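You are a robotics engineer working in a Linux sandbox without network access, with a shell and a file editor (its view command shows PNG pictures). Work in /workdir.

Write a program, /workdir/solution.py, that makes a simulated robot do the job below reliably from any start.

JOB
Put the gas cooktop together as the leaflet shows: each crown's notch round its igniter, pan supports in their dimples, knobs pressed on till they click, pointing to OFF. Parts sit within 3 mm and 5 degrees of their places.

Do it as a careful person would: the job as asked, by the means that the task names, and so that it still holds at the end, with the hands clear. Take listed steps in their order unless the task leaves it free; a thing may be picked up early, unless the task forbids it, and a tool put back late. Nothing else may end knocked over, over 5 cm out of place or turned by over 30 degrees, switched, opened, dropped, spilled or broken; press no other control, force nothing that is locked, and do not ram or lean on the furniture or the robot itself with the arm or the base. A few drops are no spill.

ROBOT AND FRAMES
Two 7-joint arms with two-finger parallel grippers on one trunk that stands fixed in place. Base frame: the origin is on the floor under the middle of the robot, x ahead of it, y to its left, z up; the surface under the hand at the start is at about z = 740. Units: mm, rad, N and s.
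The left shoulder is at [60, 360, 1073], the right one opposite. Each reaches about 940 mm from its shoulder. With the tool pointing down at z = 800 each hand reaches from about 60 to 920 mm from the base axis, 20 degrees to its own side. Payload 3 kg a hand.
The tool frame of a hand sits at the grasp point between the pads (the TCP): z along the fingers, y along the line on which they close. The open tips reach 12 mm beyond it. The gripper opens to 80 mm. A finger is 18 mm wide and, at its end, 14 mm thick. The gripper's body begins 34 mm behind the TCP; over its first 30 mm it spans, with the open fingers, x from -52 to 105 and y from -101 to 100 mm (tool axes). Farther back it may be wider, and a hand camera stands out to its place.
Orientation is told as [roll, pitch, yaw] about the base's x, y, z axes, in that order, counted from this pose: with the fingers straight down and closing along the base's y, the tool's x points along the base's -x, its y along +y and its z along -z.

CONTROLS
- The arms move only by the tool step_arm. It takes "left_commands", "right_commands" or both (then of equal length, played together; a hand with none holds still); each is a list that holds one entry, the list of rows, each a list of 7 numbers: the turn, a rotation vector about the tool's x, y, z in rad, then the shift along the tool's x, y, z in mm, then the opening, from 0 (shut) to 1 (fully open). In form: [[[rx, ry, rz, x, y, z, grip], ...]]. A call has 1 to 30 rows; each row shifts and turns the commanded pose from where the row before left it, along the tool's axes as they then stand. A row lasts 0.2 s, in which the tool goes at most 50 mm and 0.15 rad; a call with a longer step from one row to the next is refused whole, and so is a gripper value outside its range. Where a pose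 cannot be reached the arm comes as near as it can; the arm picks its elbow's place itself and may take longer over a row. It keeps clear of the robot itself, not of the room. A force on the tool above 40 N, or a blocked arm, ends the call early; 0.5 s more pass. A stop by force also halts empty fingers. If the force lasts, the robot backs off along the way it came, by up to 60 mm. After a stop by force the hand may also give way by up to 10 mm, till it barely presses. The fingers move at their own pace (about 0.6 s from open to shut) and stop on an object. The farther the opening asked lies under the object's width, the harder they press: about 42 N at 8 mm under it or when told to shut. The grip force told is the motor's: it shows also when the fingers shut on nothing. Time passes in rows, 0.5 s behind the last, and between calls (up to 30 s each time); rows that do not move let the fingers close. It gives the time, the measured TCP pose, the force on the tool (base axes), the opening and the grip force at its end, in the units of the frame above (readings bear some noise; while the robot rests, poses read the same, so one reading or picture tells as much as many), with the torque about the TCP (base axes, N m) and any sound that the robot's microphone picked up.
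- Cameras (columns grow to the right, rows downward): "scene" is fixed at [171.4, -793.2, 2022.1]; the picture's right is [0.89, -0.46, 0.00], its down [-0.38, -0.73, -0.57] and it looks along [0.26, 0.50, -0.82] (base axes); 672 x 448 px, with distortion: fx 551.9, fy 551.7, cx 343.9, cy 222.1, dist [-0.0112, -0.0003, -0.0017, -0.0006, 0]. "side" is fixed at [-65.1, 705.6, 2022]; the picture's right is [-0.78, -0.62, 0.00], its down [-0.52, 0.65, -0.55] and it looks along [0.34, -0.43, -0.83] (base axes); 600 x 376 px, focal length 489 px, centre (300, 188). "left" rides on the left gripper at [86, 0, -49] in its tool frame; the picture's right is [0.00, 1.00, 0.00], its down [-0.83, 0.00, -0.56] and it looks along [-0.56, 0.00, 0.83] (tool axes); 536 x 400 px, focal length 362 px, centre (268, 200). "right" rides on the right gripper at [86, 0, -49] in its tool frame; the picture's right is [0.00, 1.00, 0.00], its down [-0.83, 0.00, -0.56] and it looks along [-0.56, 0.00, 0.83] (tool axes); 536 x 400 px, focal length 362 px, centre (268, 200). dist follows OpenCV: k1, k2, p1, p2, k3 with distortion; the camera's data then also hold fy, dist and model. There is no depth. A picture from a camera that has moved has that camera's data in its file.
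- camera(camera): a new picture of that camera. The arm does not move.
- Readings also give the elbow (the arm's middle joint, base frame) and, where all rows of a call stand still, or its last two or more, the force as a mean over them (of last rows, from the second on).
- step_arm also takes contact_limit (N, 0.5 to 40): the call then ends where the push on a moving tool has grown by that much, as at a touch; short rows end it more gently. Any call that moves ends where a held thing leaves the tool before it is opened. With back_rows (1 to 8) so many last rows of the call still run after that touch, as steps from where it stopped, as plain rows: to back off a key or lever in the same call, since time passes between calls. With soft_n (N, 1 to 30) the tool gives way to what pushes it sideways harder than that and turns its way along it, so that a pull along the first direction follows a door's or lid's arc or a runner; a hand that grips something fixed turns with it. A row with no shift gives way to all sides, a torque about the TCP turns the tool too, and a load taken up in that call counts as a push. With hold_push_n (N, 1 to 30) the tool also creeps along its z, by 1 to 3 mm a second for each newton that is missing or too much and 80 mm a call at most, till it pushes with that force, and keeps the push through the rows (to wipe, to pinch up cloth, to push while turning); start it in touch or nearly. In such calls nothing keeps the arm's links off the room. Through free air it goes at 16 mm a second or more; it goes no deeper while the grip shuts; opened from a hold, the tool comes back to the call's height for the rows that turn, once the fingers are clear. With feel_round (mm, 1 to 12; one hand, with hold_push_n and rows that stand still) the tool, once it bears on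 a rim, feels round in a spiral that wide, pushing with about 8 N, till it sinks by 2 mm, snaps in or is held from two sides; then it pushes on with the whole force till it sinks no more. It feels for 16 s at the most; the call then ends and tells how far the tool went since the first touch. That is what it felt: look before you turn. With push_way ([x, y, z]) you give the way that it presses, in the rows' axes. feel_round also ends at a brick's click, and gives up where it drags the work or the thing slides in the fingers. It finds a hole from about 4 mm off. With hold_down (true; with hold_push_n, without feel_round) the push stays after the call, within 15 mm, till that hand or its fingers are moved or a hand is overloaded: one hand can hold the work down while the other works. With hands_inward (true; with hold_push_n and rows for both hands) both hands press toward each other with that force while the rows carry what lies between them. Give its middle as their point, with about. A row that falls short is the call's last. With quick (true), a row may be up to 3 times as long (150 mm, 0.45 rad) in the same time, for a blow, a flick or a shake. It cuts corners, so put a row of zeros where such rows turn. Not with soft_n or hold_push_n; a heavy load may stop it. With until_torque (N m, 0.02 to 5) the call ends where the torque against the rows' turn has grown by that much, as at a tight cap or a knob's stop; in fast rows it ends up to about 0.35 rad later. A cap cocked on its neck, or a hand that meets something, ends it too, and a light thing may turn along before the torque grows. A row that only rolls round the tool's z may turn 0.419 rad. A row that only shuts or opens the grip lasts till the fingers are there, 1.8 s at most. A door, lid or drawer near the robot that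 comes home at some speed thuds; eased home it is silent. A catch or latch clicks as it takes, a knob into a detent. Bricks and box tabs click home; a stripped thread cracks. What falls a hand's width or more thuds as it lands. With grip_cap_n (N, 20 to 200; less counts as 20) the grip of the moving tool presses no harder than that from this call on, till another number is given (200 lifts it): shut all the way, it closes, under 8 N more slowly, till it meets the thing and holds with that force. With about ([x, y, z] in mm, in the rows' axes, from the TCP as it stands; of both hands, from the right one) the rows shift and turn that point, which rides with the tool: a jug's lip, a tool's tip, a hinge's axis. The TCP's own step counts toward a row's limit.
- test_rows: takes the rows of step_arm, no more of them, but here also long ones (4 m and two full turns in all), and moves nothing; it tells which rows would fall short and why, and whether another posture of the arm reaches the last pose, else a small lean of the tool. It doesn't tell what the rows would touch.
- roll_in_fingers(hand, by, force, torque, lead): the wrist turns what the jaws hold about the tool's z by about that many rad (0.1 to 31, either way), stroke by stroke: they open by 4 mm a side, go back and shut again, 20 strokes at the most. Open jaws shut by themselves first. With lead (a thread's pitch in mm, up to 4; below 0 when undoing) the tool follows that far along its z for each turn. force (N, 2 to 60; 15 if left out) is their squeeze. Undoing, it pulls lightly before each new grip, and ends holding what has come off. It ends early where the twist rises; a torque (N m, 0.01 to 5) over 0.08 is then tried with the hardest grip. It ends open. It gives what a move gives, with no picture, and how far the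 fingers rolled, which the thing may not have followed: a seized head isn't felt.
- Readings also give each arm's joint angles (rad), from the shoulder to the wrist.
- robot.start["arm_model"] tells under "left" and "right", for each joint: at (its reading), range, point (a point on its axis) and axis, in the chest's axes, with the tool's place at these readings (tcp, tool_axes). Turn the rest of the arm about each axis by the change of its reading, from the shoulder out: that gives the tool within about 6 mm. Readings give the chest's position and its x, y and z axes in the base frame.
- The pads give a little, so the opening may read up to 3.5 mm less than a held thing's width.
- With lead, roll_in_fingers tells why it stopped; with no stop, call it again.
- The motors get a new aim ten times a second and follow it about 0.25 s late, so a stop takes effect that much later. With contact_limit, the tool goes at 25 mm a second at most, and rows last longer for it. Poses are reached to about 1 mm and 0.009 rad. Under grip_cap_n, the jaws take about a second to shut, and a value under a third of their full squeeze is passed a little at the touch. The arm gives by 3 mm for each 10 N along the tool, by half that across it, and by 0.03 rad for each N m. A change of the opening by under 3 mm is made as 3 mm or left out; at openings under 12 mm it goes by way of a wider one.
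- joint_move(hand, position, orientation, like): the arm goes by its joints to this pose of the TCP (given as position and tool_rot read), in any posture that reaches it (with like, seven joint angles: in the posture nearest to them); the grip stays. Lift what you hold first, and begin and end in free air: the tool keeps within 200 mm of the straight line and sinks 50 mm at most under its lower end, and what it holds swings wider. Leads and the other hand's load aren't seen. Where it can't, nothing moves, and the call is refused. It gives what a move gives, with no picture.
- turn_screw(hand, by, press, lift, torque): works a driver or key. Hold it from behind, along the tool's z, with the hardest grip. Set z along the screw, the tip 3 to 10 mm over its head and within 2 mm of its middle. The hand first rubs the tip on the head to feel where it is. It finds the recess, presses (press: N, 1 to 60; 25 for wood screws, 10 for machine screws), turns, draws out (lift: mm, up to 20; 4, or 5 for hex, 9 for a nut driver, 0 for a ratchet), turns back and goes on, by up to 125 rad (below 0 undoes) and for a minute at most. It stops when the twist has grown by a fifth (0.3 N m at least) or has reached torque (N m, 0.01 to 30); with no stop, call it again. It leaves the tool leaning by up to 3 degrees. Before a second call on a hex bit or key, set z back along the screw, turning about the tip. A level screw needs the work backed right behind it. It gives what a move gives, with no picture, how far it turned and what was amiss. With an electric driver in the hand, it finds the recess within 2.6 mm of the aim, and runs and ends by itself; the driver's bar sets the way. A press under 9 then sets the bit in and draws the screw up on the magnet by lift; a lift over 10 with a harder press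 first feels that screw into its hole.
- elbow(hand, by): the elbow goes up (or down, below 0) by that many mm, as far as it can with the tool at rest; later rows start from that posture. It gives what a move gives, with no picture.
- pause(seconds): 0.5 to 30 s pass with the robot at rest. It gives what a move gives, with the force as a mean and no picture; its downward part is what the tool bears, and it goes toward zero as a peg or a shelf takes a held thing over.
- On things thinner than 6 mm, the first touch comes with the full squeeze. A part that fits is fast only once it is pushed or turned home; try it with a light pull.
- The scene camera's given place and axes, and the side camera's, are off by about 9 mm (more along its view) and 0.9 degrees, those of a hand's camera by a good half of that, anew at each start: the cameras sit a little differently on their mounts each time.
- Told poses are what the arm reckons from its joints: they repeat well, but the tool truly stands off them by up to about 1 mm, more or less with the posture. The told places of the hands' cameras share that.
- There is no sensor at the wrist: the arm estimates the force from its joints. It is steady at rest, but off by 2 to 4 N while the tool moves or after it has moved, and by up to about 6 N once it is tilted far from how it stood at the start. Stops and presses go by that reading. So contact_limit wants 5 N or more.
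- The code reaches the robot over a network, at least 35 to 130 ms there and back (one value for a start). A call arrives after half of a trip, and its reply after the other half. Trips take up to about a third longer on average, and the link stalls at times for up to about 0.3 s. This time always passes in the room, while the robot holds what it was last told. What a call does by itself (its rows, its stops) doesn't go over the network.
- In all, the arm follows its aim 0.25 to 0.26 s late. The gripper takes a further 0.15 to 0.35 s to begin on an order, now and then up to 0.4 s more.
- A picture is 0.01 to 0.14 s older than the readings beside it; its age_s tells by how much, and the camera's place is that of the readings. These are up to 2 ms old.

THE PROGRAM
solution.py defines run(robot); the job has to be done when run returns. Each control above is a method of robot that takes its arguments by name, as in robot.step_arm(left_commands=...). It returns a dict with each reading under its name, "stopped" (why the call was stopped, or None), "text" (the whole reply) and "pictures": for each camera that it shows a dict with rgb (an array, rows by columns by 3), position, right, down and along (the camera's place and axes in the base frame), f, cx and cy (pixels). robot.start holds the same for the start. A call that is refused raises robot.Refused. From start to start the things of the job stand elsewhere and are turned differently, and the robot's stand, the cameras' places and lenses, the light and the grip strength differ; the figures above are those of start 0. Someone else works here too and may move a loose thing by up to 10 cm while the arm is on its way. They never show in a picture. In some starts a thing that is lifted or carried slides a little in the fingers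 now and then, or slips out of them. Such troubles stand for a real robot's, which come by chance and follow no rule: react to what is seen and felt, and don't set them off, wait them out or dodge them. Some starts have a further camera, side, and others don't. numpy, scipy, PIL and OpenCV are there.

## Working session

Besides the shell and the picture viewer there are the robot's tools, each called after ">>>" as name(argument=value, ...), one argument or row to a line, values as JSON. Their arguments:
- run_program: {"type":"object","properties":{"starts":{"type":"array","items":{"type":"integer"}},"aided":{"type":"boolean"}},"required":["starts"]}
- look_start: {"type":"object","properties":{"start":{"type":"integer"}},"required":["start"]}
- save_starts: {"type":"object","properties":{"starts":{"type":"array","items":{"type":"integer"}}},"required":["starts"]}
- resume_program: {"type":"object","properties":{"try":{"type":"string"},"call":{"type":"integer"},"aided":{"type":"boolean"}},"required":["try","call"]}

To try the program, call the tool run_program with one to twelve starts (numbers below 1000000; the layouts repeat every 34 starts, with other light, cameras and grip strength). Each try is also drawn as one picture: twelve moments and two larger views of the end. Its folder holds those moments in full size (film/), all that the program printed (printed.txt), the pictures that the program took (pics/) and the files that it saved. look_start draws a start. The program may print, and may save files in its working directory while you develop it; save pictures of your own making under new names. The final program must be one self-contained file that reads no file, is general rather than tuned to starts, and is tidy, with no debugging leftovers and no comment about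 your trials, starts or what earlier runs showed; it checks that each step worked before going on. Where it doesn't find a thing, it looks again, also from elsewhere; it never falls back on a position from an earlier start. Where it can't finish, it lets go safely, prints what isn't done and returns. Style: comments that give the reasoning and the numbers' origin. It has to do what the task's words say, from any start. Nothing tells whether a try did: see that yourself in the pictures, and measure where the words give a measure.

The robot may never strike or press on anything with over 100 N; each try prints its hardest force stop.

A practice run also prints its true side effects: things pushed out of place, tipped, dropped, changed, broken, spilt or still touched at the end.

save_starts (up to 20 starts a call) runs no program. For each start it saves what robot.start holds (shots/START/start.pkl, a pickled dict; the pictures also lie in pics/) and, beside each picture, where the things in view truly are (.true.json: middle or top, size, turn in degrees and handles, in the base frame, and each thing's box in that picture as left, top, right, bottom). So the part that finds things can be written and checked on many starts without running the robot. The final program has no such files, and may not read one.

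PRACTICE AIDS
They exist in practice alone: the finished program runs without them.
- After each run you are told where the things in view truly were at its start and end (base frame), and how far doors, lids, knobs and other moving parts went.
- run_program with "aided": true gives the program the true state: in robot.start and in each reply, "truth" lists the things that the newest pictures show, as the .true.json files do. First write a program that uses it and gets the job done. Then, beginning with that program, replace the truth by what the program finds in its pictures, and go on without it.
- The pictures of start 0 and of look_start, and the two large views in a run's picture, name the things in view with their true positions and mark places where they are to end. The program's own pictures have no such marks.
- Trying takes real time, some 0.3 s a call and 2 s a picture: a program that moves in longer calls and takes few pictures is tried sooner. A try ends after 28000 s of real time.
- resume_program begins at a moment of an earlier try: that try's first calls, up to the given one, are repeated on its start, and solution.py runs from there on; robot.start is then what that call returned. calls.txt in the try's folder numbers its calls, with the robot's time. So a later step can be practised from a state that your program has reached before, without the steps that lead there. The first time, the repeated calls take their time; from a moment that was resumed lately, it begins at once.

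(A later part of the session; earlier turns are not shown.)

>>> run_program(
  starts=[306,307,308,309,310,311,312,313,314,315,316,317],
  aided=false,
)

```text
start 306: the program ran to its end; ended at 450 s after 304 calls; force stops 1, the hardest at 40 N; side effects: none; picture: runs/040_start306/film.png
truly, at the start (base frame, mm): large burner crown middle [682.0, 377.0, 751.0], turned -13.0 degrees; large burner cap middle [721.0, 531.0, 746.0], turned -128.0 degrees; pan support middle [441.0, 423.0, 762.0], turned 33.0 degrees; spindle seal middle [779.0, -446.0, 744.0], turned -48.0 degrees; small burner crown middle [629.0, -277.0, 751.0], turned -55.0 degrees; small burner cap middle [772.0, -344.0, 746.0], turned 82.0 degrees; pan support middle [393.0, -358.0, 762.0], turned 177.0 degrees; spindle seal middle [472.0, -496.0, 744.0], turned -109.0 degrees; cooktop knob middle [938.0, -387.0, 753.0], turned 33.0 degrees; cooktop knob middle [611.0, -393.0, 753.0], turned -161.0 degrees; leaflet middle [871.0, -27.0, 873.0], turned -86.0 degrees
truly, at the end (base frame, mm): large burner crown middle [506.0, 160.0, 804.0], turned -90.0 degrees; large burner cap middle [504.0, 160.0, 816.0], turned -168.0 degrees; pan support middle [505.0, 160.0, 812.0], turned 90.0 degrees; spindle seal middle [451.0, -178.0, 794.0], turned 32.0 degrees; small burner crown middle [505.0, -35.0, 804.0], turned -90.0 degrees; small burner cap middle [505.0, -35.0, 816.0], turned 102.0 degrees; pan support middle [505.0, -35.0, 812.0], turned 180.0 degrees; spindle seal middle [560.0, -177.0, 794.0], turned -10.0 degrees; cooktop knob middle [450.0, -178.0, 805.0], turned -90.0 degrees; cooktop knob middle [560.0, -178.0, 805.0], turned -90.0 degrees
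The cooktop is put together.

start 307: the program ran to its end; ended at 446 s after 310 calls; force stops 0; side effects: none; picture: runs/040_start307/film.png
truly, at the start (base frame, mm): large burner crown middle [647.0, 366.0, 751.0], turned 107.0 degrees; large burner cap middle [712.0, 493.0, 746.0], turned 80.0 degrees; pan support middle [490.0, 450.0, 762.0], turned -88.0 degrees; spindle seal middle [667.0, -519.0, 744.0], turned 164.0 degrees; small burner crown middle [707.0, -287.0, 751.0], turned -140.0 degrees; small burner cap middle [792.0, -351.0, 746.0], turned 173.0 degrees; pan support middle [442.0, -349.0, 762.0], turned 178.0 degrees; spindle seal middle [573.0, -300.0, 744.0], turned 50.0 degrees; cooktop knob middle [865.0, -341.0, 753.0], turned -7.0 degrees; cooktop knob middle [673.0, -375.0, 753.0], turned 4.0 degrees; leaflet middle [897.0, -56.0, 873.0], turned -92.0 degrees
truly, at the end (base frame, mm): large burner crown middle [556.0, 160.0, 804.0], turned -90.0 degrees; large burner cap middle [555.0, 160.0, 816.0], turned 40.0 degrees; pan support middle [555.0, 160.0, 812.0], turned -90.0 degrees; small burner crown middle [555.0, -35.0, 804.0], turned -90.0 degrees; small burner cap middle [555.0, -35.0, 816.0], turned -167.0 degrees; pan support middle [555.0, -35.0, 812.0], turned -179.0 degrees; spindle seal middle [500.0, -178.0, 794.0], turned 50.0 degrees; cooktop knob middle [500.0, -178.0, 805.0], turned -91.0 degrees; cooktop knob middle [610.0, -178.0, 805.0], turned -91.0 degrees
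The cooktop is put together.

start 308: the program ran to its end; ended at 679 s after 434 calls; force stops 0; side effects: none; picture: runs/040_start308/film.png
truly, at the start (base frame, mm): large burner crown middle [495.0, 793.0, 751.0], turned 113.0 degrees; large burner cap middle [511.0, 641.0, 746.0], turned 73.0 degrees; pan support middle [313.0, 810.0, 762.0], turned -171.0 degrees; spindle seal middle [834.0, 124.0, 744.0], turned 76.0 degrees; small burner crown middle [607.0, 46.0, 751.0], turned 96.0 degrees; small burner cap middle [468.0, -17.0, 746.0], turned -121.0 degrees; pan support middle [309.0, -57.0, 762.0], turned -171.0 degrees; spindle seal middle [471.0, -236.0, 744.0], turned -160.0 degrees; cooktop knob middle [699.0, -188.0, 753.0], turned -86.0 degrees; cooktop knob middle [761.0, 48.0, 753.0], turned 79.0 degrees; leaflet middle [693.0, 321.0, 873.0], turned -93.0 degrees
truly, at the end (base frame, mm): large burner crown middle [405.0, 460.0, 804.0], turned -90.0 degrees; large burner cap middle [404.0, 460.0, 816.0], turned 173.0 degrees; pan support middle [405.0, 460.0, 812.0], turned 90.0 degrees; small burner crown middle [406.0, 265.0, 804.0], turned -90.0 degrees; small burner cap middle [405.0, 266.0, 816.0], turned -41.0 degrees; pan support middle [404.0, 265.0, 812.0], turned -90.0 degrees; spindle seal middle [460.0, 122.0, 794.0], turned -100.0 degrees; cooktop knob middle [460.0, 122.0, 805.0], turned -91.0 degrees; cooktop knob middle [350.0, 122.0, 805.0], turned -87.0 degrees; bearing ring middle [580.0, -635.0, 744.0], turned -90.0 degrees; bearing ring middle [560.0, -725.0, 744.0], turned -90.0 degrees; chrome base ring middle [550.0, -815.0, 745.0], turned -90.0 degrees
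small crown: the left arm was stopped: stopped in row 4 (left hand): the held thing left the tool; the commanded pose is now the measured one
near knob: the knob doesn't sit right
The cooktop is put together.

start 309: the program ran to its end; ended at 433 s after 317 calls; force stops 0; side effects: none; picture: runs/040_start309/film.png
truly, at the start (base frame, mm): large burner crown middle [680.0, 287.0, 751.0], turned -90.0 degrees; large burner cap middle [818.0, 358.0, 746.0], turned 156.0 degrees; pan support middle [505.0, 385.0, 762.0], turned -149.0 degrees; spindle seal middle [845.0, -456.0, 744.0], turned 129.0 degrees; small burner crown middle [768.0, -471.0, 751.0], turned -84.0 degrees; small burner cap middle [665.0, -383.0, 746.0], turned -39.0 degrees; pan support middle [489.0, -582.0, 762.0], turned 22.0 degrees; spindle seal middle [749.0, -608.0, 744.0], turned -82.0 degrees; cooktop knob middle [812.0, -550.0, 753.0], turned -11.0 degrees; cooktop knob middle [384.0, -392.0, 753.0], turned 16.0 degrees; leaflet middle [877.0, -72.0, 873.0], turned -78.0 degrees
truly, at the end (base frame, mm): large burner crown middle [555.0, 61.0, 804.0], turned -89.0 degrees; large burner cap middle [554.0, 60.0, 816.0], turned 116.0 degrees; pan support middle [556.0, 60.0, 812.0], turned -90.0 degrees; spindle seal middle [500.0, -278.0, 794.0], turned -151.0 degrees; small burner crown middle [555.0, -135.0, 804.0], turned -90.0 degrees; small burner cap middle [555.0, -135.0, 816.0], turned -99.0 degrees; pan support middle [555.0, -135.0, 812.0], turned 90.0 degrees; spindle seal middle [610.0, -278.0, 794.0], turned 48.0 degrees; cooktop knob middle [610.0, -278.0, 805.0], turned -90.0 degrees; cooktop knob middle [500.0, -278.0, 805.0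], turned -90.0 degrees
far seal: the spindle seal has been moved
The cooktop is put together.

start 310: the program ran to its end; ended at 481 s after 317 calls; force stops 0; side effects: none; picture: runs/040_start310/film.png
truly, at the start (base frame, mm): large burner crown middle [527.0, 338.0, 751.0], turned 171.0 degrees; large burner cap middle [576.0, 489.0, 746.0], turned 166.0 degrees; pan support middle [320.0, 410.0, 762.0], turned -101.0 degrees; spindle seal middle [608.0, -275.0, 744.0], turned -95.0 degrees; small burner crown middle [860.0, -353.0, 751.0], turned -155.0 degrees; small burner cap middle [248.0, -282.0, 746.0], turned -46.0 degrees; pan support middle [340.0, -476.0, 762.0], turned 55.0 degrees; spindle seal middle [459.0, -310.0, 744.0], turned 180.0 degrees; cooktop knob middle [719.0, -204.0, 753.0], turned -16.0 degrees; cooktop knob middle [660.0, -341.0, 753.0], turned -14.0 degrees; leaflet middle [745.0, 67.0, 873.0], turned -97.0 degrees
truly, at the end (base frame, mm): large burner crown middle [405.0, 160.0, 804.0], turned -90.0 degrees; large burner cap middle [405.0, 160.0, 816.0], turned 126.0 degrees; pan support middle [405.0, -36.0, 812.0], turned -90.0 degrees; spindle seal middle [460.0, -178.0, 794.0], turned -12.0 degrees; small burner crown middle [406.0, -35.0, 804.0], turned -90.0 degrees; small burner cap middle [405.0, -35.0, 816.0], turned 174.0 degrees; pan support middle [405.0, 159.0, 812.0], turned 90.0 degrees; spindle seal middle [350.0, -178.0, 794.0], turned 179.0 degrees; cooktop knob middle [350.0, -178.0, 805.0], turned -90.0 degrees; cooktop knob middle [460.0, -178.0, 805.0], turned -91.0 degrees
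The cooktop is put together.

start 311: the program ran to its end; ended at 625 s after 432 calls; force stops 0; side effects: none; picture: runs/040_start311/film.png
truly, at the start (base frame, mm): large burner crown middle [732.0, 391.0, 751.0], turned -45.0 degrees; large burner cap middle [628.0, 489.0, 746.0], turned -94.0 degrees; pan support middle [429.0, 471.0, 762.0], turned 62.0 degrees; spindle seal middle [700.0, -46.0, 744.0], turned 139.0 degrees; small burner crown middle [748.0, -366.0, 751.0], turned -27.0 degrees; small burner cap middle [642.0, -287.0, 746.0], turned 124.0 degrees; pan support middle [440.0, -428.0, 762.0], turned 14.0 degrees; spindle seal middle [650.0, -412.0, 744.0], turned -170.0 degrees; cooktop knob middle [935.0, -345.0, 753.0], turned 57.0 degrees; cooktop knob middle [845.0, -224.0, 753.0], turned 57.0 degrees; leaflet middle [855.0, 43.0, 873.0], turned -96.0 degrees
truly, at the end (base frame, mm): large burner crown middle [505.0, 160.0, 804.0], turned -90.0 degrees; large burner cap middle [505.0, 160.0, 816.0], turned -134.0 degrees; pan support middle [505.0, 160.0, 812.0], turned 0.0 degrees; small burner crown middle [505.0, -35.0, 804.0], turned -90.0 degrees; small burner cap middle [505.0, -35.0, 816.0], turned 15.0 degrees; pan support middle [505.0, -35.0, 812.0], turned 90.0 degrees; spindle seal middle [560.0, -177.0, 794.0], turned -71.0 degrees; cooktop knob middle [450.0, -178.0, 805.0], turned -93.0 degrees; cooktop knob middle [560.0, -178.0, 805.0], turned -91.0 degrees
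small crown: the right arm was stopped: stopped in row 6 (right hand): the held thing left the tool; the commanded pose is now the measured one
small cap: the small cap doesn't go in
small cap: the right arm was stopped: stopped in row 15 (right hand): the held thing left the tool; the commanded pose is now the measured one
pan support over the large burner: the pan support has been moved
The cooktop is put together.

start 312: the program ran to its end; ended at 467 s after 322 calls; force stops 0; side effects: none; picture: runs/040_start312/film.png
truly, at the start (base frame, mm): large burner crown middle [639.0, 460.0, 751.0], turned 117.0 degrees; large burner cap middle [770.0, 478.0, 746.0], turned 163.0 degrees; pan support middle [439.0, 510.0, 762.0], turned 146.0 degrees; spindle seal middle [893.0, -348.0, 744.0], turned -11.0 degrees; small burner crown middle [554.0, -447.0, 751.0], turned -5.0 degrees; small burner cap middle [733.0, -462.0, 746.0], turned 11.0 degrees; pan support middle [436.0, -250.0, 762.0], turned 175.0 degrees; spindle seal middle [650.0, -185.0, 744.0], turned -97.0 degrees; cooktop knob middle [886.0, -137.0, 753.0], turned -126.0 degrees; cooktop knob middle [634.0, -327.0, 753.0], turned -30.0 degrees; leaflet middle [856.0, 148.0, 873.0], turned -108.0 degrees
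truly, at the end (base frame, mm): large burner crown middle [505.0, 260.0, 804.0], turned -90.0 degrees; large burner cap middle [504.0, 261.0, 816.0], turned 142.0 degrees; pan support middle [505.0, 260.0, 812.0], turned 90.0 degrees; spindle seal middle [450.0, -77.0, 794.0], turned 49.0 degrees; small burner crown middle [505.0, 65.0, 804.0], turned -90.0 degrees; small burner cap middle [505.0, 65.0, 816.0], turned 72.0 degrees; pan support middle [505.0, 64.0, 812.0], turned -180.0 degrees; spindle seal middle [560.0, -78.0, 794.0], turned -97.0 degrees; cooktop knob middle [450.0, -78.0, 805.0], turned -90.0 degrees; cooktop knob middle [560.0, -78.0, 805.0], turned -90.0 degrees
The cooktop is put together.

start 313: the program ran to its end; ended at 469 s after 323 calls; force stops 0; side effects: none; picture: runs/040_start313/film.png
truly, at the start (base frame, mm): large burner crown middle [604.0, 331.0, 751.0], turned 71.0 degrees; large burner cap middle [736.0, 361.0, 746.0], turned 79.0 degrees; pan support middle [405.0, 486.0, 762.0], turned 12.0 degrees; spindle seal middle [892.0, -246.0, 744.0], turned 136.0 degrees; small burner crown middle [592.0, -286.0, 751.0], turned 11.0 degrees; small burner cap middle [564.0, -438.0, 746.0], turned -41.0 degrees; pan support middle [396.0, -352.0, 762.0], turned -88.0 degrees; spindle seal middle [797.0, -248.0, 744.0], turned 56.0 degrees; cooktop knob middle [742.0, -524.0, 753.0], turned -145.0 degrees; cooktop knob middle [818.0, -407.0, 753.0], turned -1.0 degrees; leaflet middle [838.0, 56.0, 873.0], turned -78.0 degrees
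truly, at the end (base frame, mm): large burner crown middle [505.0, 161.0, 804.0], turned -90.0 degrees; large burner cap middle [505.0, 160.0, 816.0], turned 119.0 degrees; pan support middle [505.0, 161.0, 812.0], turned 0.0 degrees; spindle seal middle [450.0, -177.0, 794.0], turned 157.0 degrees; small burner crown middle [506.0, -34.0, 804.0], turned -90.0 degrees; small burner cap middle [505.0, -34.0, 816.0], turned -1.0 degrees; pan support middle [505.0, -35.0, 812.0], turned -90.0 degrees; spindle seal middle [560.0, -178.0, 794.0], turned 116.0 degrees; cooktop knob middle [560.0, -178.0, 805.0], turned -90.0 degrees; cooktop knob middle [450.0, -178.0, 805.0], turned -90.0 degrees
The cooktop is put together.

start 314: the program ran to its end; ended at 544 s after 351 calls; force stops 0; side effects: none; picture: runs/040_start314/film.png
truly, at the start (base frame, mm): large burner crown middle [597.0, 364.0, 751.0], turned -147.0 degrees; large burner cap middle [718.0, 378.0, 746.0], turned 23.0 degrees; pan support middle [424.0, 462.0, 762.0], turned 99.0 degrees; spindle seal middle [885.0, -234.0, 744.0], turned -65.0 degrees; small burner crown middle [627.0, -355.0, 751.0], turned -144.0 degrees; small burner cap middle [487.0, -538.0, 746.0], turned 106.0 degrees; pan support middle [429.0, -367.0, 762.0], turned -170.0 degrees; spindle seal middle [720.0, -273.0, 744.0], turned 149.0 degrees; cooktop knob middle [753.0, -497.0, 753.0], turned 121.0 degrees; cooktop knob middle [812.0, -253.0, 753.0], turned -125.0 degrees; leaflet middle [829.0, 73.0, 873.0], turned -105.0 degrees
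truly, at the end (base frame, mm): large burner crown middle [505.0, 160.0, 804.0], turned -90.0 degrees; large burner cap middle [504.0, 160.0, 816.0], turned 3.0 degrees; pan support middle [504.0, 160.0, 812.0], turned 90.0 degrees; spindle seal middle [450.0, -178.0, 794.0], turned 177.0 degrees; small burner crown middle [505.0, -35.0, 804.0], turned -90.0 degrees; small burner cap middle [504.0, -34.0, 816.0], turned 166.0 degrees; pan support middle [504.0, -35.0, 812.0], turned 180.0 degrees; spindle seal middle [560.0, -177.0, 794.0], turned -130.0 degrees; cooktop knob middle [560.0, -178.0, 805.0], turned -90.0 degrees; cooktop knob middle [450.0, -178.0, 805.0], turned -90.0 degrees
The cooktop is put together.

start 315: the program ran to its end; ended at 470 s after 333 calls; force stops 0; side effects: none; picture: runs/040_start315/film.png
truly, at the start (base frame, mm): large burner crown middle [725.0, 305.0, 751.0], turned -108.0 degrees; large burner cap middle [708.0, 418.0, 746.0], turned 106.0 degrees; pan support middle [486.0, 425.0, 762.0], turned -152.0 degrees; spindle seal middle [818.0, -270.0, 744.0], turned -162.0 degrees; small burner crown middle [854.0, -366.0, 751.0], turned -90.0 degrees; small burner cap middle [875.0, -491.0, 746.0], turned 6.0 degrees; pan support middle [509.0, -424.0, 762.0], turned -96.0 degrees; spindle seal middle [618.0, -589.0, 744.0], turned 144.0 degrees; cooktop knob middle [732.0, -442.0, 753.0], turned 180.0 degrees; cooktop knob middle [684.0, -353.0, 753.0], turned 159.0 degrees; leaflet middle [874.0, 3.0, 873.0], turned -102.0 degrees
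truly, at the end (base frame, mm): large burner crown middle [556.0, 110.0, 804.0], turned -91.0 degrees; large burner cap middle [555.0, 110.0, 816.0], turned 67.0 degrees; pan support middle [555.0, 109.0, 812.0], turned 180.0 degrees; spindle seal middle [500.0, -228.0, 794.0], turned 158.0 degrees; small burner crown middle [556.0, -85.0, 804.0], turned -89.0 degrees; small burner cap middle [555.0, -85.0, 816.0], turned 26.0 degrees; pan support middle [556.0, -85.0, 812.0], turned -90.0 degrees; spindle seal middle [610.0, -228.0, 794.0], turned -116.0 degrees; cooktop knob middle [610.0, -228.0, 805.0], turned -88.0 degrees; cooktop knob middle [500.0, -228.0, 805.0], turned -90.0 degrees
The cooktop is put together.

start 316: the program ran to its end; ended at 686 s after 461 calls; force stops 0; side effects: none; picture: runs/040_start316/film.png
truly, at the start (base frame, mm): large burner crown middle [662.0, 314.0, 751.0], turned 174.0 degrees; large burner cap middle [680.0, 493.0, 746.0], turned 66.0 degrees; pan support middle [421.0, 536.0, 762.0], turned 169.0 degrees; spindle seal middle [651.0, -27.0, 744.0], turned -108.0 degrees; small burner crown middle [540.0, -265.0, 751.0], turned 108.0 degrees; small burner cap middle [666.0, -244.0, 746.0], turned 45.0 degrees; pan support middle [377.0, -392.0, 762.0], turned 96.0 degrees; spindle seal middle [547.0, -333.0, 744.0], turned 176.0 degrees; cooktop knob middle [516.0, -493.0, 753.0], turned 20.0 degrees; cooktop knob middle [762.0, -268.0, 753.0], turned 28.0 degrees; leaflet middle [801.0, 33.0, 873.0], turned -96.0 degrees
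truly, at the end (base frame, mm): large burner crown middle [455.0, 210.0, 804.0], turned -90.0 degrees; large burner cap middle [455.0, 209.0, 816.0], turned 26.0 degrees; pan support middle [455.0, 210.0, 812.0], turned 90.0 degrees; spindle seal middle [400.0, -128.0, 794.0], turned -48.0 degrees; small burner crown middle [456.0, 16.0, 804.0], turned -90.0 degrees; small burner cap middle [455.0, 15.0, 816.0], turned 79.0 degrees; pan support middle [455.0, 15.0, 812.0], turned 90.0 degrees; spindle seal middle [510.0, -128.0, 794.0], turned -179.0 degrees; cooktop knob middle [510.0, -128.0, 805.0], turned -91.0 degrees; cooktop knob middle [400.0, -128.0, 805.0], turned -91.0 degrees
small crown: the right arm was stopped: stopped in row 4 (right hand): the held thing left the tool; the commanded pose is now the measured one
small cap: the right arm was stopped: stopped in row 6 (right hand): the held thing left the tool; the commanded pose is now the measured one
small cap: the left arm was stopped: stopped in row 4 (left hand): the held thing left the tool; the commanded pose is now the measured one
far seal: the spindle seal has been moved
The cooktop is put together.

start 317: the program ran to its end; ended at 467 s after 310 calls; force stops 0; side effects: none; picture: runs/040_start317/film.png
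truly, at the start (base frame, mm): large burner crown middle [821.0, 325.0, 751.0], turned -160.0 degrees; large burner cap middle [661.0, 498.0, 746.0], turned 173.0 degrees; pan support middle [443.0, 468.0, 762.0], turned 88.0 degrees; spindle seal middle [688.0, -475.0, 744.0], turned 9.0 degrees; small burner crown middle [466.0, -270.0, 751.0], turned 26.0 degrees; small burner cap middle [808.0, -247.0, 746.0], turned -92.0 degrees; pan support middle [419.0, -429.0, 762.0], turned -100.0 degrees; spindle seal middle [612.0, -333.0, 744.0], turned -102.0 degrees; cooktop knob middle [605.0, -479.0, 753.0], turned 97.0 degrees; cooktop knob middle [903.0, -290.0, 753.0], turned 144.0 degrees; leaflet middle [784.0, 39.0, 873.0], turned -93.0 degrees
truly, at the end (base frame, mm): large burner crown middle [505.0, 160.0, 804.0], turned -89.0 degrees; large burner cap middle [505.0, 159.0, 816.0], turned 133.0 degrees; pan support middle [505.0, 160.0, 812.0], turned 90.0 degrees; spindle seal middle [560.0, -177.0, 794.0], turned 109.0 degrees; small burner crown middle [506.0, -35.0, 804.0], turned -90.0 degrees; small burner cap middle [505.0, -35.0, 816.0], turned -132.0 degrees; pan support middle [505.0, -34.0, 812.0], turned -90.0 degrees; spindle seal middle [450.0, -178.0, 794.0], turned -102.0 degrees; cooktop knob middle [560.0, -178.0, 805.0], turned -90.0 degrees; cooktop knob middle [450.0, -178.0, 805.0], turned -90.0 degrees
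The cooktop is put together.
```

```bash
cd /workdir && cp solution.py /tmp/solution_040.py && md5sum solution.py && wc -l solution.py && ls runs/040_start307 && ls runs/040_start307/pics | tail -8 && tail -42 runs/040_start307/calls.txt | cut -c1-150
```

```text
525acb4be3a71e51d1ee5addb63572d4  solution.py
2005 solution.py
calls.txt
film
film.png
pics
printed.txt
solution.py
332_left.json
332_left.png
335_left.json
335_left.png
340_right.json
340_right.png
345_right.json
345_right.png
269 386.9 s step_arm
270 387.9 s step_arm
271 388.0 s camera
272 389.4 s step_arm
273 392.4 s step_arm
274 392.4 s camera
275 394.5 s step_arm
276 394.6 s camera
277 395.8 s step_arm
278 397.1 s step_arm
279 397.3 s test_rows
280 402.1 s step_arm
281 406.7 s step_arm
282 406.8 s camera
283 408.0 s step_arm
284 411.2 s step_arm
285 412.7 s step_arm
286 415.8 s step_arm
287 417.0 s step_arm
288 418.8 s step_arm
289 418.8 s camera
290 419.0 s test_rows
291 425.2 s step_arm
292 425.3 s test_rows
293 428.5 s step_arm
294 428.6 s camera
295 428.7 s test_rows
296 429.9 s step_arm
297 430.0 s camera
298 430.2 s test_rows
299 433.2 s step_arm
300 433.3 s test_rows
301 437.1 s step_arm
302 437.2 s camera
303 438.8 s elbow
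304 438.9 s test_rows
305 440.1 s step_arm
306 440.2 s camera
307 440.4 s test_rows
308 444.2 s step_arm
309 444.4 s test_rows
310 445.5 s step_arm
```

```bash
cd /workdir && cat > dev/last.py <<'EOF'
import sys,glob,cv2,numpy as np
run,a,b=sys.argv[1],int(sys.argv[2]),int(sys.argv[3])
fs=sorted(glob.glob(f'/workdir/runs/{run}/pics/*.png'),key=lambda f:int(f.split('/')[-1].split('_')[0]))
fs=[f for f in fs if 'left' in f or 'right' in f][a:b or None]
ims=[]
for f in fs:
    im=cv2.imread(f)[::-1,::-1]; im=(255*(im/255)**.7).astype(np.uint8); im=cv2.resize(im,(268,200),interpolation=cv2.INTER_AREA)
    cv2.putText(im,run[-3:]+' '+f.split('/')[-1][:-4],(3,195),0,.45,(0,255,255),1); ims.append(im)
while len(ims)%6: ims.append(ims[0]*0)
cv2.imwrite(sys.argv[4],np.vstack([np.hstack(ims[i:i+6]) for i in range(0,len(ims),6)]))
EOF
python dev/last.py 040_start307 -22 -4 v/a.png; python dev/last.py 040_start308 -28 -4 v/b.png; python dev/last.py 040_start311 -22 -4 v/c.png
```

```text
(no output)
```

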